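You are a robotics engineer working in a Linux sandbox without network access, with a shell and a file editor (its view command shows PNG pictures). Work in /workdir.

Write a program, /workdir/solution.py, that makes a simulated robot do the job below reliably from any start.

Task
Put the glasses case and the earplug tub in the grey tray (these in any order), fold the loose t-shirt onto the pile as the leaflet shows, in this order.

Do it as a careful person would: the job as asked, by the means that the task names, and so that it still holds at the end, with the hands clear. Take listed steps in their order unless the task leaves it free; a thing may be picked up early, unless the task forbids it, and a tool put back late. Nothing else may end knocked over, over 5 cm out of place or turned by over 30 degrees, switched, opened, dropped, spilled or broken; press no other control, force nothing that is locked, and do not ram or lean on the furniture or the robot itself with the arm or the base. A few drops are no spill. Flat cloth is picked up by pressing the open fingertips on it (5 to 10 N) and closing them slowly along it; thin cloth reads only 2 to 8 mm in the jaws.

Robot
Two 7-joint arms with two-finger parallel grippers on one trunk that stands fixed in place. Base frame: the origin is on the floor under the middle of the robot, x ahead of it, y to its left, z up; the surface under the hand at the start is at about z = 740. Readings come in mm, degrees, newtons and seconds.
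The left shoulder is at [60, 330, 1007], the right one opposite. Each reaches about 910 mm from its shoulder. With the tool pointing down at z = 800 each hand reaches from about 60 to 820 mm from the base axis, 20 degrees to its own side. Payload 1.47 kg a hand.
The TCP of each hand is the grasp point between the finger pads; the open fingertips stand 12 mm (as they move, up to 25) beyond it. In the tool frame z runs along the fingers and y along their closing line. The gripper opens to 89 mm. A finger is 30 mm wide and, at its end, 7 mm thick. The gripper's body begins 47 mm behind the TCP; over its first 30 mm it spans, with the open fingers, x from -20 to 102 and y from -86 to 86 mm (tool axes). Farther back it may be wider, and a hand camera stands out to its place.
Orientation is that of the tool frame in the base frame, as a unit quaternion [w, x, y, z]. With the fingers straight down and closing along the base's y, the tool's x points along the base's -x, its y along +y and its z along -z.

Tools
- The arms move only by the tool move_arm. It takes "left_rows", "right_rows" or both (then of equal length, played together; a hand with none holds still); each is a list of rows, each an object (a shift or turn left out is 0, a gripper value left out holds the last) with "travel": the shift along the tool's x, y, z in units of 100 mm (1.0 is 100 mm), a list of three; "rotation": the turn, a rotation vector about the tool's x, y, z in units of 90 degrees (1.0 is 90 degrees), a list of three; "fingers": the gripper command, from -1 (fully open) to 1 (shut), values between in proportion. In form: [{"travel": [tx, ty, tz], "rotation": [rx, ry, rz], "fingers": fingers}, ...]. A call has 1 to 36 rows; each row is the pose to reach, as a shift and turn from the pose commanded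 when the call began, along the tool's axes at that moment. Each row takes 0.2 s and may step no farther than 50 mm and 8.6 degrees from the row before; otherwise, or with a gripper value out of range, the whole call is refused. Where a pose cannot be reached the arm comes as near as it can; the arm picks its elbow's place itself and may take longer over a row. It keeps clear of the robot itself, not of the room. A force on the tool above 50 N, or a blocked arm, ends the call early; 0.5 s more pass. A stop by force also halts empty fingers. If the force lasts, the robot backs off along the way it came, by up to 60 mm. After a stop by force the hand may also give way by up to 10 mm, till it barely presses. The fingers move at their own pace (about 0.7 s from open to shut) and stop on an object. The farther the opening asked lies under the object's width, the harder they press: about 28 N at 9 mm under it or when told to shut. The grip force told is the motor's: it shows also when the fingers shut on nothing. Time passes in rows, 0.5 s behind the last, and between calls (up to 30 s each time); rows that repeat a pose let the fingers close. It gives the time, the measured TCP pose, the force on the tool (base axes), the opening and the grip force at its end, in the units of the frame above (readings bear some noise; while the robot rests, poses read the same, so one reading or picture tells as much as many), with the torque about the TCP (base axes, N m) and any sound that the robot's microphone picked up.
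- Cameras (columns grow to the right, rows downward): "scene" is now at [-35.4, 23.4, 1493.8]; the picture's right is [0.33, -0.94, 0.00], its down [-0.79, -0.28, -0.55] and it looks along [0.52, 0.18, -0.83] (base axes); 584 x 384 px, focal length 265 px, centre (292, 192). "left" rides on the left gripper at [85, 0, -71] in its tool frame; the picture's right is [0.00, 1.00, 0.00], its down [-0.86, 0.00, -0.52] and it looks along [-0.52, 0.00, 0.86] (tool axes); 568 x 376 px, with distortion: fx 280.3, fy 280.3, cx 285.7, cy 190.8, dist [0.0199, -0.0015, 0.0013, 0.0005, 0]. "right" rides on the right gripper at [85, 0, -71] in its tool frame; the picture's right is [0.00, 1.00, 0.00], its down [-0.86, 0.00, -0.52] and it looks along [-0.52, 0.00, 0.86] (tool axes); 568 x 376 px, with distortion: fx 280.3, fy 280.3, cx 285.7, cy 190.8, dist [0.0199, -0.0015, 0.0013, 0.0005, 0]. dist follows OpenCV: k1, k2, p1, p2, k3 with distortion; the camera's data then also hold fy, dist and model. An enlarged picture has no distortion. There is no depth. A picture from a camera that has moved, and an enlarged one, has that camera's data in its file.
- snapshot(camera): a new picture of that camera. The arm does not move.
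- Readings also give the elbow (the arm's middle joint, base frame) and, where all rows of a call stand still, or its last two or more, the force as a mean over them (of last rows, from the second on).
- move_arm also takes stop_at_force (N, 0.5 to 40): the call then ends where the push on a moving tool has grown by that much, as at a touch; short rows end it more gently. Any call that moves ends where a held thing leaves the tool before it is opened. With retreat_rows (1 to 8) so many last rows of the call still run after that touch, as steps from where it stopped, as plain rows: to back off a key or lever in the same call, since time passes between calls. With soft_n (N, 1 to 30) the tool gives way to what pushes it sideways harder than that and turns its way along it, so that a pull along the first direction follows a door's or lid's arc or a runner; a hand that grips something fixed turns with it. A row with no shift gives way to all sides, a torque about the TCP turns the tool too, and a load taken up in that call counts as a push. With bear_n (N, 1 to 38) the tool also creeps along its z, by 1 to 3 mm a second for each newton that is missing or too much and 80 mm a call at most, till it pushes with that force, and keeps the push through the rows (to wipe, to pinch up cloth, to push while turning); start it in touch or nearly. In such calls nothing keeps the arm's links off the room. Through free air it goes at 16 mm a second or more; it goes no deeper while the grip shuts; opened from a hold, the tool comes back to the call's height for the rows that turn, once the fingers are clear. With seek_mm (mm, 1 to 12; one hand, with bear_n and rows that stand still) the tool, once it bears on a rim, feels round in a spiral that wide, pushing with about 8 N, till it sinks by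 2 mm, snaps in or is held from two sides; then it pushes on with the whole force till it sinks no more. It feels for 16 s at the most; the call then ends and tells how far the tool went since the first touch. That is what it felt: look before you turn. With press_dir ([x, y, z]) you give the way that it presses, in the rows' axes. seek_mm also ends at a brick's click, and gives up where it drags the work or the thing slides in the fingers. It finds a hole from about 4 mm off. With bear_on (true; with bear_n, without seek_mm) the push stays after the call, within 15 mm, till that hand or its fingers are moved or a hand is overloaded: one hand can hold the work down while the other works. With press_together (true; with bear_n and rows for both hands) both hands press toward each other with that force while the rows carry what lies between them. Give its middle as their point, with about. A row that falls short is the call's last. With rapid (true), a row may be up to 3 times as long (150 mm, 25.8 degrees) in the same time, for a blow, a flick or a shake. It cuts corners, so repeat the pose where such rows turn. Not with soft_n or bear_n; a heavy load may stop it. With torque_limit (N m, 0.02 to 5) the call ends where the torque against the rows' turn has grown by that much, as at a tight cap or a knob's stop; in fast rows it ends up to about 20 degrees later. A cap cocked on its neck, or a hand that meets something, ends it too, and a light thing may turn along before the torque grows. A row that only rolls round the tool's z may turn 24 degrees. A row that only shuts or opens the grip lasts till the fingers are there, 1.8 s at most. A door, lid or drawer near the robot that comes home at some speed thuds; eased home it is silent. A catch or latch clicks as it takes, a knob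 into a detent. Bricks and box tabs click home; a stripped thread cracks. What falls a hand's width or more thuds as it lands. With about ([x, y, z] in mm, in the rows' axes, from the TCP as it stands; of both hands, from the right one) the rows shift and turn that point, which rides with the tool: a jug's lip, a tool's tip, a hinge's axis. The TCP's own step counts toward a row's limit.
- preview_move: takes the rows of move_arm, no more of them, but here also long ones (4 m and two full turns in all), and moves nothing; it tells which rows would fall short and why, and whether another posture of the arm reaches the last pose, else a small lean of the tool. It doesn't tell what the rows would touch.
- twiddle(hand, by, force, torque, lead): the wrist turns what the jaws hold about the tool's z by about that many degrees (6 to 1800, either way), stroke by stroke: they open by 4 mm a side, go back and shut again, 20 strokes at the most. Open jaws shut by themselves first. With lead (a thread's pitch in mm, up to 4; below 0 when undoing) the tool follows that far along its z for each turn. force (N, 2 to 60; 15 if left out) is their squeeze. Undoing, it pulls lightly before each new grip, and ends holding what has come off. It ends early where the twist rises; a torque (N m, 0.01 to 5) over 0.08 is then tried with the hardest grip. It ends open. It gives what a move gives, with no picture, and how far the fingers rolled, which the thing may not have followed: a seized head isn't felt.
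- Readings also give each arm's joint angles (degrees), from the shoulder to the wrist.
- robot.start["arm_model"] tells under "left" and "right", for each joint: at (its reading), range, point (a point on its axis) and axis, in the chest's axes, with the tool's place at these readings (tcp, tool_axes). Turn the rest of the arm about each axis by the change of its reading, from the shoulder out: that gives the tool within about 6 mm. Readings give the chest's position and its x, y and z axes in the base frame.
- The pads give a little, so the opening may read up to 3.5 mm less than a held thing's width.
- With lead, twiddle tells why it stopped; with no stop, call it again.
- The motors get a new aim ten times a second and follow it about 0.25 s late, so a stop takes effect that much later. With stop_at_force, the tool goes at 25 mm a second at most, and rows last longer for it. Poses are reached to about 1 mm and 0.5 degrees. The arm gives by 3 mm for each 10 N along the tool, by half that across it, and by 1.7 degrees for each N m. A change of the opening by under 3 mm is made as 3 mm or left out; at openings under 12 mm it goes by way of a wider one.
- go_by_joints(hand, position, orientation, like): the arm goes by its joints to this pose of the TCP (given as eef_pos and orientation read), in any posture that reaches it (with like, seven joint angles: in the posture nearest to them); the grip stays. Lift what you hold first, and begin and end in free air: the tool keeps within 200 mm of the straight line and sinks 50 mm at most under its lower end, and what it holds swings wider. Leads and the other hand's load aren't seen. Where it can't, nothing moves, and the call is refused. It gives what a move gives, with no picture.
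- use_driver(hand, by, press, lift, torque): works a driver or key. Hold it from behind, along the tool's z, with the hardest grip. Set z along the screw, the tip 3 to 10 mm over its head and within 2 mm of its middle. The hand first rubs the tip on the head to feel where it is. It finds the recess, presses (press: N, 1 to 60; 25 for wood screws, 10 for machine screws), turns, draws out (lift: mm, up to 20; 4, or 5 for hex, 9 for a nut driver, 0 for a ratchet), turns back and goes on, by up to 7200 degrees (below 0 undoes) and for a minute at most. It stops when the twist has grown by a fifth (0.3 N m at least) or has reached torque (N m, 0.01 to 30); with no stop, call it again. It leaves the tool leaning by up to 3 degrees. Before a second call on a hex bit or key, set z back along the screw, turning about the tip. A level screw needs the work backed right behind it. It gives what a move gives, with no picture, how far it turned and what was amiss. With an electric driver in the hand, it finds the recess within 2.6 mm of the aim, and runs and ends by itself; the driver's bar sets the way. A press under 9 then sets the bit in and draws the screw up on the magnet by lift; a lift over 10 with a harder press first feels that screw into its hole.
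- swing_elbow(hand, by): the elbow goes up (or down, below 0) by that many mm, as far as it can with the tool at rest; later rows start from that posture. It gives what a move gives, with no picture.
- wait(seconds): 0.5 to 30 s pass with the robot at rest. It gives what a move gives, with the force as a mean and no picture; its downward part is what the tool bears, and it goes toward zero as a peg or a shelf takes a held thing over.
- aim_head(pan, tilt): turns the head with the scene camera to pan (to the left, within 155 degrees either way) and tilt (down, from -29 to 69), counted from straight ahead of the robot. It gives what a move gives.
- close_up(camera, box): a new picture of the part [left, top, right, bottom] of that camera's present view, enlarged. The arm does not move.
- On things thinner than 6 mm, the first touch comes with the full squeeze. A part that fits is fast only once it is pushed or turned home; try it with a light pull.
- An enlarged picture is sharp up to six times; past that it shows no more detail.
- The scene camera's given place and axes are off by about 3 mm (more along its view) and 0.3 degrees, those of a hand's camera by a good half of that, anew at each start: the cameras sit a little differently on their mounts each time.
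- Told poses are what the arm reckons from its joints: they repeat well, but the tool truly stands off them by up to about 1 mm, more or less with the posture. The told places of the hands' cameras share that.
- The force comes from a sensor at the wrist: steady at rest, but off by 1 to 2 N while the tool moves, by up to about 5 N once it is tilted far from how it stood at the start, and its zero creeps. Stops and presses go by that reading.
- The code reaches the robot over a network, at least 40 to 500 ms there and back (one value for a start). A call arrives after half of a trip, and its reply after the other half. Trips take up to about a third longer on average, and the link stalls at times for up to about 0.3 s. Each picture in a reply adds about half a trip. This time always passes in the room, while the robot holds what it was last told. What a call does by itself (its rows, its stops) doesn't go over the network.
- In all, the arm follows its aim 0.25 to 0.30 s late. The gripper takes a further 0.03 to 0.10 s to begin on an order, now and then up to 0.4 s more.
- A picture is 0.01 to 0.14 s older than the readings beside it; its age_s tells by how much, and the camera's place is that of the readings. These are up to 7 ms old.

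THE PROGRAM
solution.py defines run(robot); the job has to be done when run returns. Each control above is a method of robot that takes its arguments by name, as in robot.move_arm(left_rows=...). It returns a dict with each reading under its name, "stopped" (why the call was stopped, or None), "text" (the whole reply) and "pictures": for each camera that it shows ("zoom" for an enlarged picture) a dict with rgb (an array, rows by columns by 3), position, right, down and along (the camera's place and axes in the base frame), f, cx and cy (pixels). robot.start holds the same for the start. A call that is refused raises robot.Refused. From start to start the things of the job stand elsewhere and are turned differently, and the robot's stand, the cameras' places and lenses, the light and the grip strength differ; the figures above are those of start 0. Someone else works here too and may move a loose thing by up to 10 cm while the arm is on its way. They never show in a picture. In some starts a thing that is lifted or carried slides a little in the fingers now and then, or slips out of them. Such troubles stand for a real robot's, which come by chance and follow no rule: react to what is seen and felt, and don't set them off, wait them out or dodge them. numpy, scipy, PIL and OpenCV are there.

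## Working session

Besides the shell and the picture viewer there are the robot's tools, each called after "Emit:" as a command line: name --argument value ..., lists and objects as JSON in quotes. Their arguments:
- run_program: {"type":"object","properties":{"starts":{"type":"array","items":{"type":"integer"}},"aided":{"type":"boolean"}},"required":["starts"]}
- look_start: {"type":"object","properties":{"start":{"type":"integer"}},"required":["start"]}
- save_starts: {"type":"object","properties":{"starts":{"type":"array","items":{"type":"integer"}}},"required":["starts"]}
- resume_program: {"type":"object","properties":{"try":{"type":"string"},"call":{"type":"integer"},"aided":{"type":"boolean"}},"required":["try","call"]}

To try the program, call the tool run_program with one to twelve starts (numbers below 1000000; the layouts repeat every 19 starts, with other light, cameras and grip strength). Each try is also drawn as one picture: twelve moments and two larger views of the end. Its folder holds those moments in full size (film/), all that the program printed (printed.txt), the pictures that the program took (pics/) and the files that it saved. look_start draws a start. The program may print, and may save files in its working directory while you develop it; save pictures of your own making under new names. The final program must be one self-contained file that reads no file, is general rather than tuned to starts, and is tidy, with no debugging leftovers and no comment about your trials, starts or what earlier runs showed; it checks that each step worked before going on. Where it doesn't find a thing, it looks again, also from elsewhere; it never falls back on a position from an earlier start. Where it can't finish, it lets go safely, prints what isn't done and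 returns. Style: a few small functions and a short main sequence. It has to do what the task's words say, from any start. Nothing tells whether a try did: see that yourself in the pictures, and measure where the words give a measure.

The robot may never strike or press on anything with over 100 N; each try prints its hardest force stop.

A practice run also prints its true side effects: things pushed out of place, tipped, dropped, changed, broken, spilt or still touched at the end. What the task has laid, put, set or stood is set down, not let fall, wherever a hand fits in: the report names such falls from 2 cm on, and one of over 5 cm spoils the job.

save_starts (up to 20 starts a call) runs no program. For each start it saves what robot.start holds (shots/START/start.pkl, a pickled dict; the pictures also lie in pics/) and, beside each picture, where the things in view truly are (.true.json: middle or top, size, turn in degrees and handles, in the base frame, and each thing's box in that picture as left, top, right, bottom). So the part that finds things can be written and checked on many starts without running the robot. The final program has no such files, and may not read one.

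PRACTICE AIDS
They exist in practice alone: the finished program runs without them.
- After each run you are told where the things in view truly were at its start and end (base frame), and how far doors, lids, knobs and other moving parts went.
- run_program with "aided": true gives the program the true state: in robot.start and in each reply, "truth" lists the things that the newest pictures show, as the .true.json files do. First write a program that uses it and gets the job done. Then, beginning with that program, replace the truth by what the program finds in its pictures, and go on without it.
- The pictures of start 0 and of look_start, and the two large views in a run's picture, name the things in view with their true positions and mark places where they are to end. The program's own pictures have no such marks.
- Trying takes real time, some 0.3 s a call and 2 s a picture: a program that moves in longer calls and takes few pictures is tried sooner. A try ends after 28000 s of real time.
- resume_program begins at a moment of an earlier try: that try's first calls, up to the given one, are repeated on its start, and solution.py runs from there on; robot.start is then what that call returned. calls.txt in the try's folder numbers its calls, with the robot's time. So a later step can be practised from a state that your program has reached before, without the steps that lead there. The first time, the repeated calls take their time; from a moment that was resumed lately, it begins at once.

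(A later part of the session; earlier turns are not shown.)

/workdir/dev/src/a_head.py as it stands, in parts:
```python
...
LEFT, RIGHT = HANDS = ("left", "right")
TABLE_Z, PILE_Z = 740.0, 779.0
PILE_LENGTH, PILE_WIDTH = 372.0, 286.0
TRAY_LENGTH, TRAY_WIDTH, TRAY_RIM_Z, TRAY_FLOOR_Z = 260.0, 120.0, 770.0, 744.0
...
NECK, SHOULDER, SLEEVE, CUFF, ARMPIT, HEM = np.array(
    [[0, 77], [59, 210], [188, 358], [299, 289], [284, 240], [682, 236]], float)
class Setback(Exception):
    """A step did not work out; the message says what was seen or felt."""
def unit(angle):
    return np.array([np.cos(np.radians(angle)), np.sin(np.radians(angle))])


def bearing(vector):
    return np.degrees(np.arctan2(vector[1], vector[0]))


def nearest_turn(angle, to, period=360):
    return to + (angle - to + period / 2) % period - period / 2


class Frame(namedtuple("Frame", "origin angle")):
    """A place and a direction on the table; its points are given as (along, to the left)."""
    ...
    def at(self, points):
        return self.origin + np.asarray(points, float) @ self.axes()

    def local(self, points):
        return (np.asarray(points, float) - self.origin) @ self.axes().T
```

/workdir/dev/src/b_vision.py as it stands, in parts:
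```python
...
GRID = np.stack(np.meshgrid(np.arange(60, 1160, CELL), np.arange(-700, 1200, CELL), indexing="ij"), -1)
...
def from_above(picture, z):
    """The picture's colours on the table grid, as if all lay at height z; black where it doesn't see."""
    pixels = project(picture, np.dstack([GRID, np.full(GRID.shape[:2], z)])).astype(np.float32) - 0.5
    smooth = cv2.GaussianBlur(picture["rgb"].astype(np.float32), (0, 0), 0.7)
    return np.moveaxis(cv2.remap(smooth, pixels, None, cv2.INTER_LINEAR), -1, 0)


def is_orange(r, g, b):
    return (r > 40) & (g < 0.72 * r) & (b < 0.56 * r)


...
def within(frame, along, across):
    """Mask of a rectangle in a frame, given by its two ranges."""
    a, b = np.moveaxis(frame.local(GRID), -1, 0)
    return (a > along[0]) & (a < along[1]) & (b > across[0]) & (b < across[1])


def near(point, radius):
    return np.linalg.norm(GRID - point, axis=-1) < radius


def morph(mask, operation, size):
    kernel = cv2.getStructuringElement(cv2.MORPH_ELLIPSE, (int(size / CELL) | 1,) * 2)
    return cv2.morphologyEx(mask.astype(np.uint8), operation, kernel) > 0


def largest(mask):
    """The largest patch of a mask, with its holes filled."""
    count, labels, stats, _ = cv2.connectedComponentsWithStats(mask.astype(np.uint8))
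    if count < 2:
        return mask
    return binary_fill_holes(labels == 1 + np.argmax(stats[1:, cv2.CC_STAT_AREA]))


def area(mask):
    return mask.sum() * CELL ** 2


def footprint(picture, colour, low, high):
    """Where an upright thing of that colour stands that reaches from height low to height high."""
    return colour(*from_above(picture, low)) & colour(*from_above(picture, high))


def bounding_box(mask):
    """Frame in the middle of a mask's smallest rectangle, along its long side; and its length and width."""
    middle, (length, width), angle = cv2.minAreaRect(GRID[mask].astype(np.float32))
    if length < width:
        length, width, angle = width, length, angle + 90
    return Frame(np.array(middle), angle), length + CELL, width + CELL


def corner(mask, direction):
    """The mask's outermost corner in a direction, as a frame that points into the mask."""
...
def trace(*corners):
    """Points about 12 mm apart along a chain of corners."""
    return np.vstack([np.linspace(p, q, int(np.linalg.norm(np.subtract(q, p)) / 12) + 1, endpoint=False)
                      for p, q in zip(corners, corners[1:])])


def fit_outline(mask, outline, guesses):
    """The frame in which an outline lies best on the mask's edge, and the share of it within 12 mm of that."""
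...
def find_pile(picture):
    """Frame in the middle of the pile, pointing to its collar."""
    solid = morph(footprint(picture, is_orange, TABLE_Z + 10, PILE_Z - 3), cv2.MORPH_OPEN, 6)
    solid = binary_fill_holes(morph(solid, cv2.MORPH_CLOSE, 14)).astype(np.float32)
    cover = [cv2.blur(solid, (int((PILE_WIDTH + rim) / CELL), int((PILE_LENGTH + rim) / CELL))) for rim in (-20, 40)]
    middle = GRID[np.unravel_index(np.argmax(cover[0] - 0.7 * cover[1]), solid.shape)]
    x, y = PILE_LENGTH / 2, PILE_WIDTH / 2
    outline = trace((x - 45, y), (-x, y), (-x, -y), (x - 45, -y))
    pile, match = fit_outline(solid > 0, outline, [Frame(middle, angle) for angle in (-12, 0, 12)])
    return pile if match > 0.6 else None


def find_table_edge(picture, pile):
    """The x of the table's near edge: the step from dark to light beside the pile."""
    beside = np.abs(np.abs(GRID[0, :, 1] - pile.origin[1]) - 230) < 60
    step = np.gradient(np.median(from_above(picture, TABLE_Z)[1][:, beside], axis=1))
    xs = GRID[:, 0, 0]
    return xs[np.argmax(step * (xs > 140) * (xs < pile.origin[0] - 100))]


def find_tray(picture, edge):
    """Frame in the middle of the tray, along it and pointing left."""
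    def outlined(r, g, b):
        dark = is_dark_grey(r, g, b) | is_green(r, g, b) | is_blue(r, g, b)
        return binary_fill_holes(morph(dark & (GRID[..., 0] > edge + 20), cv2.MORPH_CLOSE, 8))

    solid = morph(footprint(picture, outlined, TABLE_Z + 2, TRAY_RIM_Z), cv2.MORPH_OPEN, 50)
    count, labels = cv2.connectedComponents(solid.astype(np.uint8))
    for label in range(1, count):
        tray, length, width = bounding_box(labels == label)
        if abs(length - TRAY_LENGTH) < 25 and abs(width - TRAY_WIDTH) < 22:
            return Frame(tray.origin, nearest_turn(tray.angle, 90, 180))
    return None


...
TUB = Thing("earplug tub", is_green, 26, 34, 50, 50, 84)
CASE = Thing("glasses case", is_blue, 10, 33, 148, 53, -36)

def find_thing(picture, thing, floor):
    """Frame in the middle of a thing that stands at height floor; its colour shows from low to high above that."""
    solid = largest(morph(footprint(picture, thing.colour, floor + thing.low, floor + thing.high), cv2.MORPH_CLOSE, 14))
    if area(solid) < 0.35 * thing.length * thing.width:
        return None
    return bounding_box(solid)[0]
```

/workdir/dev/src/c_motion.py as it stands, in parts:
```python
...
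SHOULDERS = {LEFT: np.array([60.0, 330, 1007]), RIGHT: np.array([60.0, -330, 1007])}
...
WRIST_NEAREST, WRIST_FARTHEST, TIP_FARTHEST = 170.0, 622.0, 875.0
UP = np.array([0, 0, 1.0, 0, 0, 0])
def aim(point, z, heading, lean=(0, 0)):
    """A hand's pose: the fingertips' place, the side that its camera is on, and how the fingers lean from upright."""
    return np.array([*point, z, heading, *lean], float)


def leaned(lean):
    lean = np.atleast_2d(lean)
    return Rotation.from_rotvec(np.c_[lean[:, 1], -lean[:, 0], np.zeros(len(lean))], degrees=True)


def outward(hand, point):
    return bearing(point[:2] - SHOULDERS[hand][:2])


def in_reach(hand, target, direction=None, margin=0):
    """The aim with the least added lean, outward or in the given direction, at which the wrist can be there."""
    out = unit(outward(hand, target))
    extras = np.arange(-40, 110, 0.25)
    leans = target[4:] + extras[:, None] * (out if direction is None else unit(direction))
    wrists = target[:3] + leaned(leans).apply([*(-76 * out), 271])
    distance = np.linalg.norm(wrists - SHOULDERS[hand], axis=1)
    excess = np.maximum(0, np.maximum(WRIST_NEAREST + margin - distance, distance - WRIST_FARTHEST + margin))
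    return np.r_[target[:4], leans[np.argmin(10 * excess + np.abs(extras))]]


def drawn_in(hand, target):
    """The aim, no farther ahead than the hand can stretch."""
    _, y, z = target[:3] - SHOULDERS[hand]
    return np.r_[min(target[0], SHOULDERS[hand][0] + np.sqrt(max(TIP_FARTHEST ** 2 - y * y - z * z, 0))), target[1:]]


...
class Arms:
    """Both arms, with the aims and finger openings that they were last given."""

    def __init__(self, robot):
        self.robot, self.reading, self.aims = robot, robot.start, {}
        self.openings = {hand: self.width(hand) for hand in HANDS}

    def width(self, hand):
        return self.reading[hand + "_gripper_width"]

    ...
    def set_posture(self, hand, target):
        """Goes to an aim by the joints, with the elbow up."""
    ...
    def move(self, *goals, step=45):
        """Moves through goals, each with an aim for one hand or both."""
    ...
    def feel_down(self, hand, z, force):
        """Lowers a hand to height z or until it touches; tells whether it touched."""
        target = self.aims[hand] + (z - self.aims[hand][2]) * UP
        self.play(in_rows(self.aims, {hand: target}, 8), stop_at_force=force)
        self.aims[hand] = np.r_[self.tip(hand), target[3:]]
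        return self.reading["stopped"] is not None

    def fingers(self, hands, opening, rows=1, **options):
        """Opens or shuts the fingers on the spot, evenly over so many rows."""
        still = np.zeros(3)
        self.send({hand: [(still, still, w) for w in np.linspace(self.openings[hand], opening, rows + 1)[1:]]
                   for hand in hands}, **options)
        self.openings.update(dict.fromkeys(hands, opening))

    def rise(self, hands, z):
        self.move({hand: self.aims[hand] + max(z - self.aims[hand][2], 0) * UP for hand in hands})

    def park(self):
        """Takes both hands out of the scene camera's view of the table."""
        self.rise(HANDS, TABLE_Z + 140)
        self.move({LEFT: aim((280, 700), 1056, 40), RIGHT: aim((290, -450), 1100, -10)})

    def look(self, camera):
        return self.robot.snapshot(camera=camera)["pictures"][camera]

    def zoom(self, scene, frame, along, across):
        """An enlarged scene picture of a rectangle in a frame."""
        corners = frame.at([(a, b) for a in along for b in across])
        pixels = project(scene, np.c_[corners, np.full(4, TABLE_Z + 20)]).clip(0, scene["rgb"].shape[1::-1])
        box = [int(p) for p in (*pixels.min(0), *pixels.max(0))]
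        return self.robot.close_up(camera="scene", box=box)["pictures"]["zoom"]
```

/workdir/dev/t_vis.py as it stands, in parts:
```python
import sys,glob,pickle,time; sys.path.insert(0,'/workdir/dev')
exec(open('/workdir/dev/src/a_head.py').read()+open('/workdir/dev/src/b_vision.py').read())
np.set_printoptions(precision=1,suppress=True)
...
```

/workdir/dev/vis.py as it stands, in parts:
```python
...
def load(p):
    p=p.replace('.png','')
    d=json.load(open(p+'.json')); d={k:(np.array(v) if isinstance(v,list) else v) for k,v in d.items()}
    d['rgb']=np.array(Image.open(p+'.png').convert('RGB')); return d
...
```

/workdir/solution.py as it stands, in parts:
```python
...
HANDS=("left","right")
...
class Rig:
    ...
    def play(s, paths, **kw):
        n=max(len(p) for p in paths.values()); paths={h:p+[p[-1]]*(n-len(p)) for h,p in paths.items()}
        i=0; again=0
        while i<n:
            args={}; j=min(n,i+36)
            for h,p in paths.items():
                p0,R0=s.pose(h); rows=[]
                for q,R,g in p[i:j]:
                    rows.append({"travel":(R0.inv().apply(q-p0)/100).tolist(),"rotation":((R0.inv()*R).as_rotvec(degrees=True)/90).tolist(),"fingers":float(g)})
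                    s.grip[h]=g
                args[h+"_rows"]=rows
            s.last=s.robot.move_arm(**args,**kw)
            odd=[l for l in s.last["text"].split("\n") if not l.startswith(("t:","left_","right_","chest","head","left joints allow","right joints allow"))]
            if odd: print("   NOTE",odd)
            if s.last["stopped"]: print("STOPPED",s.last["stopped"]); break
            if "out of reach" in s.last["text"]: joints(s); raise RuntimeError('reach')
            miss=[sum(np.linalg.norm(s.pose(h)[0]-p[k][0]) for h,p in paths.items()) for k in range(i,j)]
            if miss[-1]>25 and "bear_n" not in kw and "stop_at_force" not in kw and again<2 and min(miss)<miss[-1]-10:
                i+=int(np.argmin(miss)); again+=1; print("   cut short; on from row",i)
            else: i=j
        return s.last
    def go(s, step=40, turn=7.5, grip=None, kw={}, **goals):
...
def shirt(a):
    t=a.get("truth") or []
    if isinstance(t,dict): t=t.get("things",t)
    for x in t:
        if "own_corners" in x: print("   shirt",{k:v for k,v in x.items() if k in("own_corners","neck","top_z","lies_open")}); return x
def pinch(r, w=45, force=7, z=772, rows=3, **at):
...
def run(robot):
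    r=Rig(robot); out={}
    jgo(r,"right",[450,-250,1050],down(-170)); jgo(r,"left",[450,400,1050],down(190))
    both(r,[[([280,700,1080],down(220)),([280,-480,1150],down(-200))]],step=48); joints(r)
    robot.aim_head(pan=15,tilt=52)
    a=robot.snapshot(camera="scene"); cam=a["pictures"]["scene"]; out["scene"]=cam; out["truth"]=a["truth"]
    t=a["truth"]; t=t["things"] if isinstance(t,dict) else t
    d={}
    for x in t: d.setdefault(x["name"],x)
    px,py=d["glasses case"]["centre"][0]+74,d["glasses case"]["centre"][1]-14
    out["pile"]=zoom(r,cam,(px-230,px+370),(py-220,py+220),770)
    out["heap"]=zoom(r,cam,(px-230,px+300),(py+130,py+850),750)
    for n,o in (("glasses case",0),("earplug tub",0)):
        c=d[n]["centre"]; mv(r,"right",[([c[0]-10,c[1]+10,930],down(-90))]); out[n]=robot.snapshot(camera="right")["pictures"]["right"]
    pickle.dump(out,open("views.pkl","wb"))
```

View /tmp/a.png

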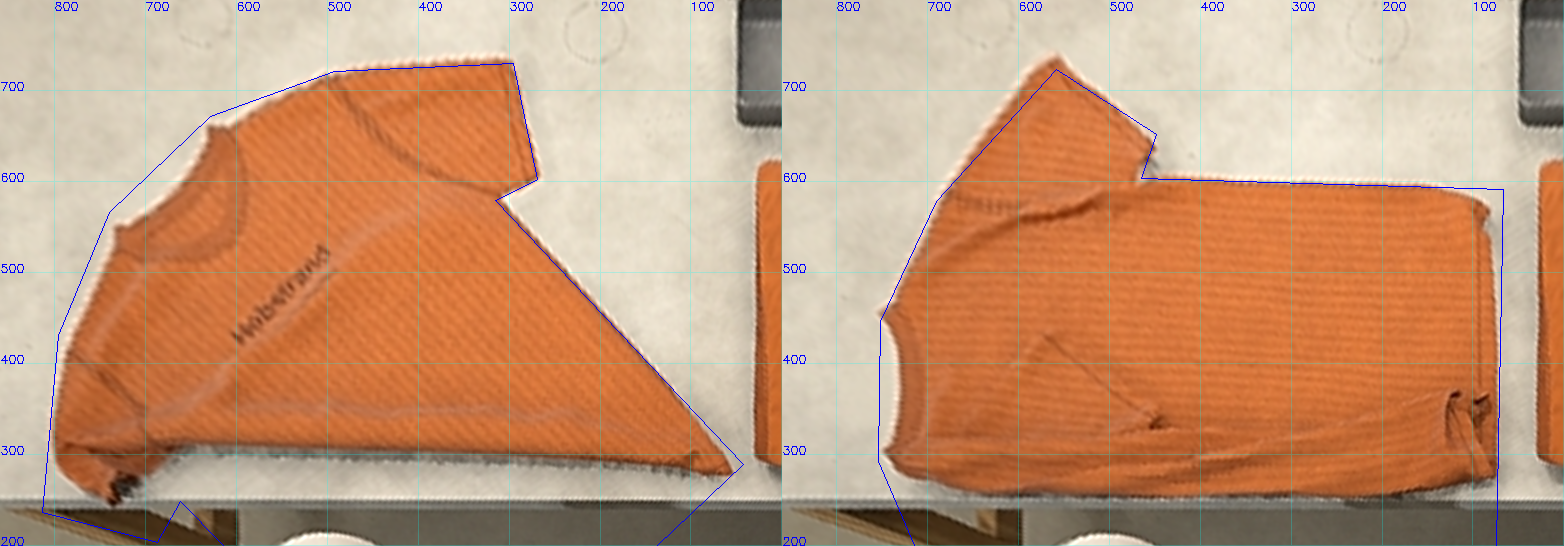

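```bash
cd /workdir; python3 - <<'E'
s=open('dev/src/b_vision.py').read()
s=s[:s.index("def find_table_edge")]+s[s.index("def find_tray"):]
s=s.replace('''    x, y = PILE_LENGTH / 2, PILE_WIDTH / 2
    outline = trace((x - 45, y), (-x, y), (-x, -y), (x - 45, -y))
''','''    x, y = PILE_LENGTH / 2 - 5, PILE_WIDTH / 2 - 4
    outline = trace((x - 45, y), (-x, y), (-x, -y), (x - 45, -y))
''').replace("def find_tray(picture, edge):","def find_tray(picture, pile):").replace("(GRID[..., 0] > edge + 20)","(GRID[..., 0] > pile.origin[0] - PILE_LENGTH / 2)")
s=s[:s.index("def find_thing")]+'''def find_thing(picture, thing, pile):
    """Frame in the middle of a thing, and the height it stands at; its colour shows from low to high above that."""
    for floor in (PILE_Z, TRAY_FLOOR_Z):
        solid = footprint(picture, thing.colour, floor + thing.low, floor + thing.high)
        solid = largest(morph(solid, cv2.MORPH_CLOSE, 14))
        if area(solid) > 0.35 * thing.length * thing.width:
            place = bounding_box(solid)[0]
            if floor != PILE_Z or np.all(np.abs(pile.local(place.origin)) < [PILE_LENGTH / 2, PILE_WIDTH / 2]):
                return place, floor
    return None, None


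def cloth_mask(picture, pile, around=None):
    """The loose shirt on the table, or its part within a hand's breadth of a point."""
    free = (GRID[..., 0] > pile.origin[0] - 215) & ~within(pile, (-215, 235), (-200, PILE_WIDTH / 2 + 8))
    mask = morph(is_orange(*from_above(picture, TABLE_Z + 4)) & free, cv2.MORPH_CLOSE, 8)
    return largest(morph(mask if around is None else mask & near(around, 110), cv2.MORPH_OPEN, 6))


def find_shirt(mask):
    """Frame at the collar, pointing to the hem, of a shirt whose far side lies flat; else None."""
    guesses = [Frame(corner(mask, angle + 35).origin - Frame(0, angle).at(HEM), angle) for angle in range(-150, -80, 15)]
    shirt, match = fit_outline(mask, trace(NECK, SHOULDER, SLEEVE, CUFF, ARMPIT, HEM), guesses)
    return shirt if match > 0.65 else None


def print_contrast(picture, shirt, z):
    """How much darker than the cloth the darkest spots are where the front of the shirt bears its print."""
    red = from_above(picture, z)[0]
    shade = (red / np.maximum(cv2.morphologyEx(red, cv2.MORPH_CLOSE, np.ones((13, 13))), 1))
    return 1 - np.percentile(shade[within(shirt, (125, 185), (-70, 70))], 8)


def end_point(mask, strip, side):
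    """The point on the end of a strip that lies a finger's breadth in from its left (1) or right (-1) side."""
    if area(mask) < 3000:
        raise Setback("no cloth where the end of the shirt should be")
    along, across = strip.local(GRID[mask]).T * [[1], [side]]
    lane = across[along > along.max() - 70].max() - 28
    return strip.at((along[np.abs(across - lane) < 12].max(), side * lane))
'''
open('dev/src/b_vision.py','w').write(s)
s=open('dev/src/a_head.py').read()
s=s.replace("PILE_LENGTH, PILE_WIDTH = 372.0, 286.0","PILE_LENGTH, PILE_WIDTH = 362.0, 286.0")
open('dev/src/a_head.py','w').write(s)
s=open('dev/src/c_motion.py').read()
old=s[s.index("    wrists = target"):s.index("    return np.r_[target[:4], leans")]
s=s.replace(old,'''    wrists = target[:3] + leaned(leans).apply([*(-76 * out), 271]) - SHOULDERS[hand]
    distance = np.linalg.norm(wrists, axis=1)
    excess = np.max([WRIST_NEAREST - distance, 90 - wrists[:, :2] @ out, distance - WRIST_FARTHEST], axis=0)
    excess = np.maximum(excess + margin, 0)
''')
open('dev/src/c_motion.py','w').write(s)
E
cat > dev/src/d_tray.py <<'E'


# ---------------------------------------------------------------- the things for the tray

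HEAD_VIEWS = [(15, 52), (0, 48), (-15, 58), (30, 55)]
CARRY_Z = PILE_Z + 14  # the underside of a carried thing, low so that a slip does no harm
GRIP_Z = 6  # the fingertips above that underside


def search(arms, find, what):
    """Looks from one view after another until find makes something of the scene picture."""
    arms.park()
    for pan, tilt in HEAD_VIEWS:
        arms.robot.aim_head(pan=pan, tilt=tilt)
        found = find(arms.look("scene"))
        if found is not None:
            return found
    raise Setback(f"the {what} is nowhere to be seen")


def locate_pile(arms):
    """The pile, found in the scene picture and measured with the right hand's camera."""
    pile = search(arms, find_pile, "pile")
    arms.move({RIGHT: aim(pile.at((10, 150)), 1080, 90)})
    return find_pile(arms.look(RIGHT)) or pile


def locate_tray(arms, pile):
    """The tray, found in the scene picture and measured with the right hand's camera."""
    tray = search(arms, lambda scene: find_tray(arms.zoom(scene, pile, (-200, 450), (-300, 300)), pile), "tray")
    arms.move({RIGHT: aim(tray.at((20, 10)), 960, tray.angle)})
    return find_tray(arms.look(RIGHT), pile) or tray


def grip_heading(thing, place, other):
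    """Across the case; for the round tub, so that no finger comes down between it and the other thing."""
    if thing is CASE:
        return nearest_turn(place.angle, 45, 180)
    if other is None or np.linalg.norm(other.origin - place.origin) > 140:
        return 90
    closest = other.at((np.clip(other.local(place.origin)[0], -50, 50), 0))
    return nearest_turn(bearing(closest - place.origin), 45, 180)


def pick_up(arms, thing, pile, place):
    """Homes in on a thing with the hand's camera, grips it and lifts it."""
    heading = nearest_turn(place.angle, 45, 180) if thing is CASE else 90
    arms.move({RIGHT: aim(place.origin, PILE_Z + 130, heading)})
    arms.fingers([RIGHT], 80)
    for _ in range(6):
        picture = arms.look(RIGHT)
        place, floor = find_thing(picture, thing, pile)
        if place is None:
            raise Setback(f"the {thing.name} is not under the hand")
        heading = grip_heading(thing, place, find_thing(picture, CASE, pile)[0])
        above = aim(place.origin, floor + 65, heading)
        if np.abs(above - arms.aims[RIGHT]).max() < 5:
            break
        arms.move({RIGHT: np.r_[above[:2], arms.aims[RIGHT][2], above[3:]]}, {RIGHT: above})
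    if arms.feel_down(RIGHT, floor + GRIP_Z, 6) and arms.tip(RIGHT)[2] > floor + GRIP_Z + 8:
        raise Setback(f"a finger came down on something beside the {thing.name}")
    arms.fingers([RIGHT], thing.width - 10)
    if abs(arms.width(RIGHT) - thing.width) > 6:
        raise Setback(f"the {thing.name} is not in the fingers")
    arms.rise([RIGHT], CARRY_Z + GRIP_Z)


def set_down(arms, thing, tray):
    """Carries the held thing to its place in the tray, lowers it till it stands and lets go."""
    arms.move({RIGHT: aim(tray.at((thing.place, 0)), CARRY_Z + GRIP_Z, tray.angle)}, step=30)
    if arms.width(RIGHT) < thing.width - 6:
        raise Setback(f"the {thing.name} slipped out of the fingers")
    arms.feel_down(RIGHT, TRAY_FLOOR_Z - 4, 4)
    arms.fingers([RIGHT], thing.width + 13)
    arms.rise([RIGHT], PILE_Z + 120)


def stow(arms, thing, pile):
    """Puts a thing in its place in the tray, until the hand's camera sees it standing there."""
    for attempt in range(6):
        try:
            tray = locate_tray(arms, pile)
            place, _ = find_thing(arms.look(RIGHT), thing, pile)
            if place is not None and np.all(np.abs(tray.local(place.origin) - (thing.place, 0)) < (16, 28)):
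                return True
            pick_up(arms, thing, pile, search(arms, lambda scene: find_thing(scene, thing, pile)[0], thing.name))
            set_down(arms, thing, tray)
        except Setback as setback:
            print(f"Trying the {thing.name} again: {setback}.")
            arms.fingers([RIGHT], thing.width + 13)
    return False
E
cat > dev/src/e_shirt.py <<'E'


# ---------------------------------------------------------------- handling cloth

DIAGONAL = 745.0  # from a sleeve's tip to the opposite corner of the hem, as held in the fingers
HALF_WIDTH = PILE_WIDTH / 2


def drape(length, height, friction=0.35):
    """How far from under the hand the end of a cloth lies that trails over the table from that height."""
    hanging = np.linspace(0, length - 1, 400)
    pull = friction * (length - hanging)
    return np.interp(height, np.hypot(pull, hanging) - pull, length - hanging + pull * np.arcsinh(hanging / pull))


def bench_of(pile):
    """Frame at the pile's near left corner: the shirt is folded left of it, in line with its near end."""
    return Frame(pile.at((-PILE_LENGTH / 2, HALF_WIDTH)), 0)


def survey(arms, pile):
    """Parks the hands; returns an enlarged scene picture of the folding place and the shirt's mask in it."""
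    def find(scene):
        picture = arms.zoom(scene, bench_of(pile), (-40, 560), (0, 880))
        mask = cloth_mask(picture, pile)
        return (picture, mask) if area(mask) > 15000 else None

    return search(arms, find, "loose shirt")


def over(hand, point, z, heading):
    """An aim at a point of the table; far out it leans, and only so that both fingertips stay level."""
    out = outward(hand, point)
    if np.linalg.norm(point - SHOULDERS[hand][:2]) > 700:
        heading = np.clip(heading, out - 45, out + 45)
    return in_reach(hand, aim(point, z, heading), nearest_turn(heading, out, 180), margin=4)


def look_closely(arms, pile, spots):
    """Holds each hand over its (point, heading); returns the cloth that its camera sees around that point."""
    arms.move({hand: over(hand, point, TABLE_Z + 125, heading) for hand, (point, heading) in spots.items()})
    return {hand: cloth_mask(arms.look(hand), pile, point) for hand, (point, _) in spots.items()}


def check_hold(arms, hands):
    for hand in hands:
        if arms.width(hand) < 0.6:
            raise Setback(f"the {hand} hand holds no cloth")


def pinch(arms, spots, opening=42, z=TABLE_Z):
    """Presses the open fingertips on the cloth at each hand's (point, heading) and closes them slowly."""
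    low = {hand: over(hand, point, z + 12, heading) for hand, (point, heading) in spots.items()}
    arms.openings.update(dict.fromkeys(spots, opening))
    arms.move({hand: low[hand] + 60 * UP for hand in spots}, low)
    arms.fingers(spots, opening, rows=5, bear_n=7)
    arms.fingers(spots, 0, rows=4)
    check_hold(arms, spots)


def let_go(arms, hands):
    arms.fingers(hands, 32)
    arms.rise(hands, TABLE_Z + 140)


# ---------------------------------------------------------------- the leaflet's steps

def trail(arms, pile, direction):
    """Hangs the shirt from its outermost corner in a direction and trails it over the table to the left."""
    bench = bench_of(pile)
    tip = corner(survey(arms, pile)[1], direction)
    heading = nearest_turn(tip.angle, outward(LEFT, tip.origin), 180)
    tip = corner(look_closely(arms, pile, {LEFT: (tip.origin, heading)})[LEFT], tip.angle + 180)
    pinch(arms, {LEFT: (tip.at((22, 0)), heading)})
    arms.rise([LEFT], TABLE_Z + 250)
    arms.move({LEFT: aim(bench.at((230, 200)), TABLE_Z + 850, 0)},
              *[{LEFT: aim(bench.at((230, 110 + drape(DIAGONAL, h))), TABLE_Z + h, 0)} for h in (720, 620, 480, 330)], step=35)
    check_hold(arms, [LEFT])


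def stretch_out(arms, pile):
    """Takes the trailing end in the right hand, and lays the shirt down stretched between the hands."""
    bench = bench_of(pile)
    tip = corner(cloth_mask(arms.look("scene"), pile), -90)
    tip = corner(look_closely(arms, pile, {RIGHT: (tip.origin, 90)})[RIGHT], -90)
    lengths = np.arange(400, 800, 5)
    length = np.interp(np.linalg.norm(arms.tip(LEFT)[:2] - tip.origin), [drape(n, 330) for n in lengths], lengths)
    pinch(arms, {RIGHT: (tip.at((22, 0)), 90)})
    arms.rise([RIGHT], TABLE_Z + 120)
    span = min(length - 25, 715)
    arms.move(*[{LEFT: drawn_in(LEFT, aim(bench.at((x, 50 + span)), TABLE_Z + h, -90)),
                 RIGHT: drawn_in(RIGHT, aim(bench.at((x, 50)), TABLE_Z + h, 90))}
                for x, h in [(400, 480)] + [(465 - drape(430, h), h) for h in (430, 340, 240, 140, 35)]], step=40)
    check_hold(arms, HANDS)
    let_go(arms, HANDS)


def turn_over(arms, pile, shirt):
    """Lifts the shirt by its far shoulder and hem, and lays it on its other face with that side folded in."""
    bench, heading = bench_of(pile), shirt.angle + 180
    grip = (54, 168)
    seen = look_closely(arms, pile, {LEFT: (shirt.at(grip), heading), RIGHT: (shirt.at(HEM), heading + 15)})
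    shoulder, _ = fit_outline(seen[LEFT], trace(NECK + (8, -20), NECK, SHOULDER, (SHOULDER * 3 + SLEEVE) / 4), [shirt])
    hem = corner(seen[RIGHT], shirt.angle + 35)
    pinch(arms, {LEFT: (shoulder.at(grip), heading), RIGHT: (hem.at((22, 0)), heading + 15)})

    def hold(x, h, lean):
        share = min(h / 500, 1)
        return {LEFT: drawn_in(LEFT, aim(bench.at((x, 665)), TABLE_Z + h, 90, (lean, 0))),
                RIGHT: drawn_in(RIGHT, aim(bench.at((x - 55 * (1 - share), 62)), TABLE_Z + h + 25 + 35 * share, 90, (lean / 2, 0)))}

    arms.move({LEFT: aim(bench.at((350, 600)), TABLE_Z + 210, 65), RIGHT: aim(bench.at((150, 60)), TABLE_Z + 210, 90)},
              hold(420, 535, 40), *[hold(510 - drape(500, h), h, 25 + h / 20) for h in (510, 430, 330, 230, 130, 55, 22)],
              step=40)
    arms.move(*[{RIGHT: aim(bench.at((x, 62)), TABLE_Z + h, 90, (lean, 0))}
                for x, h, lean in ((-15, 68, 0), (30, 55, -12), (58, 22, -25))], step=30)
    check_hold(arms, HANDS)
    let_go(arms, HANDS)


def spread_face_down(arms, pile):
    """Step 1, with the near side of step 2: returns the shirt's frame and mask."""
    direction = 145
    for _ in range(4):
        trail(arms, pile, direction)
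        stretch_out(arms, pile)
        picture, mask = survey(arms, pile)
        shirt, direction = find_shirt(mask), -90
        if shirt is not None:
            break
    else:
        raise Setback("the shirt does not spread out")
    for _ in range(1 if print_contrast(picture, shirt, TABLE_Z + 4) > 0.12 else 2):
        turn_over(arms, pile, shirt)
        mask = survey(arms, pile)[1]
        shirt = find_shirt(mask)
        if shirt is None:
            raise Setback("the shirt does not lie flat")
    return shirt, mask


def fold_far_side(arms, pile, shirt, mask):
    """Step 2: folds the far side and its sleeve in, so far that the strip is as wide as the pile."""
    along, across = shirt.local(GRID[mask]).T
    lines = [np.clip(PILE_WIDTH + across[np.abs(along - v) < 80].min(), 125, 160) for v in (200, 580)]
    seen = look_closely(arms, pile, {LEFT: (shirt.at(SLEEVE), 0), RIGHT: (shirt.at(HEM), 90)})
    grips = {LEFT: corner(seen[LEFT], shirt.angle + 85).at((22, 0)), RIGHT: end_point(seen[RIGHT], Frame(0, shirt.angle + 90), -1)}
    pinch(arms, {LEFT: (grips[LEFT], 0), RIGHT: (grips[RIGHT], 90)})

    def swing(hand, line, heading, taken, angle):
        v, u = shirt.local(grips[hand])
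        share, radius = angle / 180, u - line
        point = shirt.at((v, line + radius * unit(angle)[0] + taken * share))
        return aim(point, TABLE_Z + 4 + min(0.8 * radius, 120) * unit(angle)[1] + 18 * share, heading, (35 * share, 0))

    arms.move(*[{LEFT: swing(LEFT, lines[0], 0, 45, angle), RIGHT: swing(RIGHT, lines[1], 90, 35, angle)}
                for angle in range(30, 181, 30)], step=40)
    check_hold(arms, HANDS)
    let_go(arms, HANDS)


def measure_strip(arms, pile, length):
    """Checks that the shirt lies as a strip of that length and the pile's width; returns its frame and mask."""
    mask = survey(arms, pile)[1]
    strip, long, wide = bounding_box(mask)
    strip = Frame(strip.origin, nearest_turn(strip.angle, -90, 90))
    if abs(long - length) > 80 or abs(wide - PILE_WIDTH) > 80:
        raise Setback(f"the folded shirt measures {long:.0f} by {wide:.0f}")
    return strip, mask


def pinch_end(arms, pile, strip, mask, depth):
    """Takes the strip's end that points to the pile by both corners; returns the distance between the hands."""
    sides, heading = {LEFT: 1, RIGHT: -1}, strip.angle + 90
    seen = look_closely(arms, pile, {hand: (end_point(mask, strip, sides[hand]), heading) for hand in HANDS})
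    grips = {hand: end_point(seen[hand], strip, sides[hand]) - depth * unit(strip.angle) for hand in HANDS}
    pinch(arms, {hand: (grips[hand], heading) for hand in HANDS}, opening=48)
    return (grips[LEFT] + grips[RIGHT]) / 2, np.linalg.norm(grips[LEFT] - grips[RIGHT])


def side_by_side(middle, z, heading, span, lean=(0, 0)):
    """Aims for both hands with their cameras facing along the line from the right one to the left one."""
    offset = span / 2 * unit(heading)
    return {LEFT: aim(middle + offset, z, heading, lean), RIGHT: aim(middle - offset, z, heading, lean)}


def fold_hem(arms, pile):
    """Step 3: draws the strip within reach of both hands and lays its hem up to the collar."""
    strip, mask = measure_strip(arms, pile, HEM[0])
    middle, span = pinch_end(arms, pile, strip, mask, 2)
    heading = strip.angle + 90
    fold = Frame(np.array([middle[0], bench_of(pile).origin[1] + 45]), heading + 90)
    arms.move(side_by_side(middle, TABLE_Z + 90, heading, span),
              side_by_side(fold.at((PILE_LENGTH - drape(650, 290), 0)), TABLE_Z + 290, heading, span),
              side_by_side(fold.at((50, 0)), TABLE_Z + 310, heading, span), step=35)
    check_hold(arms, HANDS)
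    collar = fold.local(GRID[cloth_mask(arms.look(LEFT), pile)])[:, 0].max()
    reach = 2 * PILE_LENGTH - HEM[0] + 35
    arms.move(*[side_by_side(fold.at((collar - reach - back, 0)), TABLE_Z + h, heading, span)
                for back, h in ((170, 260), (75, 175), (15, 80), (0, 28))], step=35)
    check_hold(arms, HANDS)
    arms.fingers(HANDS, 30)
    arms.move(side_by_side(fold.at((collar - reach + 50, 0)), TABLE_Z + 36, heading, span))


def lay_on_pile(arms, pile):
    """Step 4: lifts the packet by its fold, and lays it on the pile from the collar's end, which turns it over."""
    packet, mask = measure_strip(arms, pile, PILE_LENGTH)
    middle, span = pinch_end(arms, pile, packet, mask, 8)
    heading, hanging = packet.angle + 90, PILE_LENGTH - 25

    def laying(h):
        point = pile.at((-PILE_LENGTH / 2 + 15 + hanging - drape(hanging, h), 0))
        return side_by_side(point, PILE_Z + h, pile.angle + 90, span, (15 + h / 10, 0))

    arms.move(side_by_side(middle, TABLE_Z + 110, heading, span),
              side_by_side(middle + 110 * unit(heading + 90), TABLE_Z + 400, heading, span),
              side_by_side((middle + pile.at((100, 0))) / 2, PILE_Z + 390, heading + 45, span, (20, 0)),
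              laying(385), *map(laying, (335, 280, 200, 120, 60, 16)), step=35)
    check_hold(arms, HANDS)
    let_go(arms, HANDS)


def fold_shirt(arms, pile):
    fold_far_side(arms, pile, *spread_face_down(arms, pile))
    fold_hem(arms, pile)
    lay_on_pile(arms, pile)


def run(robot):
    arms = Arms(robot)
    arms.set_posture(RIGHT, aim((450, -250), 1030, 10))
    arms.set_posture(LEFT, aim((450, 400), 1030, 10))
    pile = locate_pile(arms)
    for thing in (TUB, CASE):
        stow(arms, thing, pile)
    fold_shirt(arms, pile)
    arms.park()
E
cat > dev/src/z_dev.py <<'E'


# ================================================================ development harness
import pickle as _pk, time as _tm, traceback as _tb, functools as _ft
np.set_printoptions(precision=0, suppress=True, linewidth=200)
_T0 = _tm.time(); _N = [0]; _S = {}
def _log(*a):
    with open("log.txt", "a") as f: print(*a, file=f)
def _truth(a):
    t = a.get("truth") or []
    t = t.get("things", []) if isinstance(t, dict) else t
    for x in t:
        if "own_corners" in x: _log("      truth", {k: v for k, v in x.items() if k in ("own_corners", "neck", "top_z")})
class _Proxy:
    def __init__(s, robot): s.r = robot; s.start = robot.start; s.Refused = robot.Refused
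    def __getattr__(s, name):
        f = getattr(s.r, name)
        def call(**kw):
            a = f(**kw); _N[0] += 1
            line = f"   {_N[0]} {name} "
            if "left_eef_pos" in a and name not in ("snapshot", "close_up", "aim_head"):
                n = len(kw.get("left_rows") or kw.get("right_rows") or [])
                line += f"n{n} t={a['t']} rt={_tm.time()-_T0:.0f} "
                for h in HANDS:
                    if h + "_rows" in kw or kw.get("hand") == h:
                        line += f"|{h[0]} {np.array(a[h+'_eef_pos'])} F{np.array(a[h+'_force'])} w{a[h+'_gripper_width']} J{np.array(a[h+'_joint angles'])} "
                odd = [l for l in a["text"].split("\n") if not l.startswith(("t:", "left_", "right_", "chest", "head", "left joints allow", "right joints allow", "truth"))]
                line += f" {a['stopped'] or ''} " + (("NOTE " + " ".join(odd)[:220]) if odd else "")
            else: line += str(kw.get("camera", ""))
            _log(line)
            if name == "close_up": _truth(a)
            return a
        return call
def _short(v):
    if isinstance(v, Frame): return f"F({np.round(v.origin)},{v.angle:.1f})"
    if isinstance(v, Thing): return v.name
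    if isinstance(v, np.ndarray): return str(np.round(v)) if v.size < 8 else ""
    if isinstance(v, (tuple, list)): return "(" + ",".join(filter(None, map(_short, v))) + ")"
    if isinstance(v, dict): return "" if "rgb" in v else "{" + ",".join(f"{k}:{_short(x)}" for k, x in v.items()) + "}"
    if isinstance(v, (float, int, np.floating)): return f"{v:.2f}"
    return "None" if v is None else ""
def _wrap(name, step):
    f = globals()[name]
    @_ft.wraps(f)
    def g(*a, **k):
        if step:
            _log(f"> {name} @{_N[0]} " + " ".join(filter(None, map(_short, a))))
            _S[f"{name}@{_N[0]}"] = dict(aims={h: v.tolist() for h, v in a[0].aims.items()}, openings={h: float(v) for h, v in a[0].openings.items()},
                                         frames=[(x.origin.tolist(), float(x.angle)) for x in a if isinstance(x, Frame)])
            _pk.dump(_S, open("steps.pkl", "wb"))
        r = f(*a, **k)
        if r is not None or not step: _log(f"  = {name} {_short(r)}")
        return r
    globals()[name] = g
for _n in STEPS.split():
    if _n in globals(): _wrap(_n, True)
for _n in VALUES.split():
    if _n in globals(): _wrap(_n, False)
_run = run
def run(robot):
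    p = _Proxy(robot)
    try:
        if RESUME:
            _N[0] = RESUME["call"]; arms = Arms(p); arms.reading = p.wait(seconds=0.5)
            arms.aims = {h: np.array(v) for h, v in RESUME["aims"].items()}; arms.openings = dict(RESUME["openings"])
            pile = Frame(np.array(RESUME["pile"][0]), RESUME["pile"][1])
            exec(RESUME["code"], globals(), dict(arms=arms, pile=pile))
        else: _run(p)
    except Exception as e:
        _log(_tb.format_exc()); print("EXC", repr(e)[:200])
    try:
        a = p.snapshot(camera="scene"); _truth(a)
    except Exception: pass
    print("rt", round(_tm.time() - _T0), "calls", _N[0])
E
cat > dev/build.py <<'E'
"""build.py final | dev [extra.py] | resume TRY step@call 'code' [extra.py]"""
import sys,glob,pickle
src=''.join(open(f).read() for f in sorted(glob.glob('/workdir/dev/src/[a-y]_*.py')))
mode=sys.argv[1]
if mode!='final':
    resume=None; extra=sys.argv[2:] 
    if mode=='resume':
        S=pickle.load(open(f'/workdir/runs/{sys.argv[2]}/steps.pkl','rb')); s=S[sys.argv[3]]
        resume=dict(call=int(sys.argv[3].split('@')[1]),aims=s['aims'],openings=s['openings'],pile=s['frames'][0],code=sys.argv[4]); extra=sys.argv[5:]
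    for e in extra: src+='\n\n'+open(e).read()
    src+=f'''
RESUME={resume!r}
STEPS="locate_pile stow pick_up set_down trail stretch_out turn_over spread_face_down fold_far_side fold_hem lay_on_pile measure_strip fold_shirt check_result straighten"
VALUES="find_pile find_tray find_thing find_shirt print_contrast end_point corner bounding_box_ fit_outline"
'''+open('/workdir/dev/src/z_dev.py').read()
open('/workdir/solution.py','w').write(src); compile(src,'s','exec'); print(len(src.splitlines()),'lines')
E
python3 dev/build.py dev; head -5 runs/013_start0/calls.txt
```

```text
809 lines
1 2.6 s move_arm
2 3.8 s move_arm
3 4.9 s move_arm
4 7.3 s move_arm
5 11.6 s move_arm
```

Emit:
run_program --starts '[0,1,2,13,17,5]' --aided true

```text
start 0: the program ran to its end; ended at 329 s after 165 calls; force stops 0; side effects: none; picture: runs/025_start0/film.png
truly, at the start (base frame, mm): glasses case middle [378.0, -100.0, 799.0], turned -78.0 degrees; grey tray inside top [718.0, -80.0, 744.0], turned -90.0 degrees; earplug tub middle [488.0, -80.0, 796.0], turned -90.0 degrees; orange work t-shirt middle [486.0, 316.0, 761.0], its own corners (two of the hem, then the upper outer ends) [[383.0, 340.0, 761.0], [433.0, 302.0, 759.0], [383.0, 331.0, 741.0], [348.0, 510.0, 741.0]], the middle of its top edge [558.0, 447.0, 741.0], 25% lying open; folded work t-shirt middle [452.0, -114.0, 769.0], turned -89.0 degrees; folded work t-shirt middle [469.0, -109.0, 749.0], turned -91.0 degrees
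truly, at the end (base frame, mm): glasses case middle [710.0, -116.0, 764.0], turned -90.0 degrees; grey tray inside top [716.0, -80.0, 744.0], turned -89.0 degrees; earplug tub middle [703.0, 2.0, 761.0], turned -11.0 degrees; orange work t-shirt middle [426.0, -114.0, 793.0], its own corners (two of the hem, then the upper outer ends) [[537.0, 70.0, 742.0], [509.0, -205.0, 781.0], [491.0, -158.0, 786.0], [510.0, -44.0, 786.0]], the middle of its top edge [634.0, -124.0, 781.0], 34% lying open
rt 1205 calls 165

start 1: the program ran to its end; ended at 314 s after 160 calls; force stops 0; side effects: none; picture: runs/025_start1/film.png
truly, at the start (base frame, mm): glasses case middle [328.0, -250.0, 799.0], turned -78.0 degrees; grey tray inside top [668.0, -230.0, 744.0], turned -90.0 degrees; earplug tub middle [438.0, -230.0, 796.0], turned -90.0 degrees; orange work t-shirt middle [458.0, 262.0, 761.0], its own corners (two of the hem, then the upper outer ends) [[353.0, 258.0, 761.0], [410.0, 234.0, 759.0], [355.0, 250.0, 741.0], [274.0, 413.0, 741.0]], the middle of its top edge [493.0, 407.0, 741.0], 25% lying open; folded work t-shirt middle [402.0, -264.0, 769.0], turned -89.0 degrees; folded work t-shirt middle [419.0, -259.0, 749.0], turned -91.0 degrees; grey tray middle [668.0, -230.0, 755.0], turned -90.0 degrees
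truly, at the end (base frame, mm): glasses case middle [670.0, -273.0, 764.0], turned -90.0 degrees; grey tray inside top [668.0, -230.0, 744.0], turned -90.0 degrees; earplug tub middle [669.0, -153.0, 761.0], turned -12.0 degrees; orange work t-shirt middle [396.0, -257.0, 788.0], its own corners (two of the hem, then the upper outer ends) [[459.0, -105.0, 744.0], [474.0, -405.0, 774.0], [471.0, -289.0, 784.0], [476.0, -149.0, 782.0]], the middle of its top edge [609.0, -298.0, 772.0], 38% lying open; folded work t-shirt middle [402.0, -264.0, 769.0], turned -89.0 degrees; folded work t-shirt middle [419.0, -259.0, 749.0], turned -91.0 degrees
rt 1159 calls 160

start 2: the program ran to its end; ended at 374 s after 159 calls; force stops 0; side effects: none; picture: runs/025_start2/film.png
truly, at the start (base frame, mm): glasses case middle [478.0, -200.0, 799.0], turned -78.0 degrees; grey tray inside top [818.0, -180.0, 744.0], turned -90.0 degrees; earplug tub middle [588.0, -180.0, 796.0], turned -90.0 degrees; orange work t-shirt middle [664.0, 274.0, 761.0], its own corners (two of the hem, then the upper outer ends) [[560.0, 276.0, 761.0], [615.0, 249.0, 759.0], [561.0, 267.0, 741.0], [489.0, 434.0, 741.0]], the middle of its top edge [707.0, 418.0, 741.0], 25% lying open; folded work t-shirt middle [552.0, -214.0, 769.0], turned -89.0 degrees; folded work t-shirt middle [569.0, -209.0, 749.0], turned -91.0 degrees
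truly, at the end (base frame, mm): glasses case middle [797.0, -219.0, 764.0], turned -91.0 degrees; grey tray inside top [807.0, -179.0, 744.0], turned -89.0 degrees; earplug tub middle [796.0, -97.0, 761.0], turned -12.0 degrees; orange work t-shirt middle [536.0, -202.0, 791.0], its own corners (two of the hem, then the upper outer ends) [[640.0, -65.0, 750.0], [633.0, -329.0, 781.0], [635.0, -234.0, 793.0], [646.0, -166.0, 782.0]], the middle of its top edge [729.0, -189.0, 781.0], 34% lying open
rt 1240 calls 159

start 13: the program ran to its end; ended at 358 s after 159 calls; force stops 0; side effects: none; picture: runs/025_start13/film.png
truly, at the start (base frame, mm): glasses case middle [428.0, -100.0, 799.0], turned -78.0 degrees; grey tray inside top [768.0, -80.0, 744.0], turned -90.0 degrees; earplug tub middle [538.0, -80.0, 796.0], turned -90.0 degrees; orange work t-shirt middle [578.0, 365.0, 761.0], its own corners (two of the hem, then the upper outer ends) [[476.0, 391.0, 761.0], [524.0, 352.0, 759.0], [476.0, 382.0, 741.0], [443.0, 562.0, 741.0]], the middle of its top edge [652.0, 495.0, 741.0], 25% lying open; folded work t-shirt middle [502.0, -114.0, 769.0], turned -89.0 degrees; folded work t-shirt middle [519.0, -109.0, 749.0], turned -91.0 degrees; grey tray middle [768.0, -80.0, 755.0], turned -90.0 degrees
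truly, at the end (base frame, mm): glasses case middle [770.0, -118.0, 764.0], turned -91.0 degrees; grey tray inside top [768.0, -80.0, 744.0], turned -90.0 degrees; earplug tub middle [761.0, 4.0, 761.0], turned -14.0 degrees; orange work t-shirt middle [492.0, -100.0, 789.0], its own corners (two of the hem, then the upper outer ends) [[544.0, 60.0, 748.0], [575.0, -248.0, 781.0], [561.0, -144.0, 797.0], [573.0, 37.0, 778.0]], the middle of its top edge [702.0, -131.0, 770.0], 38% lying open
rt 1215 calls 159

start 17: the program ran to its end; ended at 265 s after 138 calls; force stops 0; side effects: work tee is still touched; picture: runs/025_start17/film.png
truly, at the start (base frame, mm): glasses case middle [327.0, -91.0, 799.0], turned -78.0 degrees; grey tray inside top [668.0, -80.0, 744.0], turned -90.0 degrees; earplug tub middle [437.0, -71.0, 796.0], turned -90.0 degrees; orange work t-shirt middle [417.0, 388.0, 761.0], its own corners (two of the hem, then the upper outer ends) [[324.0, 437.0, 761.0], [362.0, 388.0, 759.0], [322.0, 428.0, 741.0], [333.0, 610.0, 741.0]], the middle of its top edge [520.0, 496.0, 741.0], 25% lying open; folded work t-shirt middle [400.0, -105.0, 769.0], turned -89.0 degrees; folded work t-shirt middle [418.0, -99.0, 749.0], turned -91.0 degrees; grey tray middle [668.0, -80.0, 755.0], turned -90.0 degrees
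truly, at the end (base frame, mm): glasses case middle [649.0, -124.0, 764.0], turned -90.0 degrees; earplug tub middle [654.0, -3.0, 761.0], turned -12.0 degrees; orange work t-shirt middle [280.0, 238.0, 781.0], its own corners (two of the hem, then the upper outer ends) [[162.0, 42.0, 731.0], [306.0, 110.0, 1018.0], [268.0, 336.0, 750.0], [322.0, 331.0, 751.0]], the middle of its top edge [280.0, 492.0, 742.0], 32% lying open; folded work t-shirt middle [400.0, -109.0, 769.0], turned -90.0 degrees; folded work t-shirt middle [417.0, -100.0, 749.0], turned -91.0 degrees; grey tray middle [663.0, -81.0, 755.0], turned -91.0 degrees
EXC Setback('the left hand holds no cloth')
rt 875 calls 138

start 5: the program ran to its end; ended at 339 s after 157 calls; force stops 0; side effects: work tee is still touched; picture: runs/025_start5/film.png
truly, at the start (base frame, mm): glasses case middle [377.0, -197.0, 799.0], turned -77.0 degrees; grey tray inside top [718.0, -180.0, 744.0], turned -90.0 degrees; earplug tub middle [487.0, -176.0, 796.0], turned -89.0 degrees; orange work t-shirt middle [536.0, 233.0, 761.0], its own corners (two of the hem, then the upper outer ends) [[438.0, 270.0, 761.0], [481.0, 226.0, 759.0], [437.0, 262.0, 741.0], [426.0, 444.0, 741.0]], the middle of its top edge [625.0, 354.0, 741.0], 25% lying open; folded work t-shirt middle [451.0, -210.0, 769.0], turned -88.0 degrees; folded work t-shirt middle [468.0, -204.0, 749.0], turned -91.0 degrees; grey tray middle [718.0, -180.0, 755.0], turned -90.0 degrees
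truly, at the end (base frame, mm): glasses case middle [717.0, -217.0, 764.0], turned -92.0 degrees; grey tray inside top [718.0, -180.0, 744.0], turned -90.0 degrees; earplug tub middle [716.0, -97.0, 761.0], turned -12.0 degrees; orange work t-shirt middle [407.0, 166.0, 982.0], its own corners (two of the hem, then the upper outer ends) [[563.0, 194.0, 839.0], [278.0, 180.0, 820.0], [377.0, 171.0, 909.0], [439.0, 191.0, 903.0]], the middle of its top edge [428.0, 138.0, 793.0], 8% lying open
EXC Setback('an arm stopped short: out of reach')
rt 1174 calls 157
```

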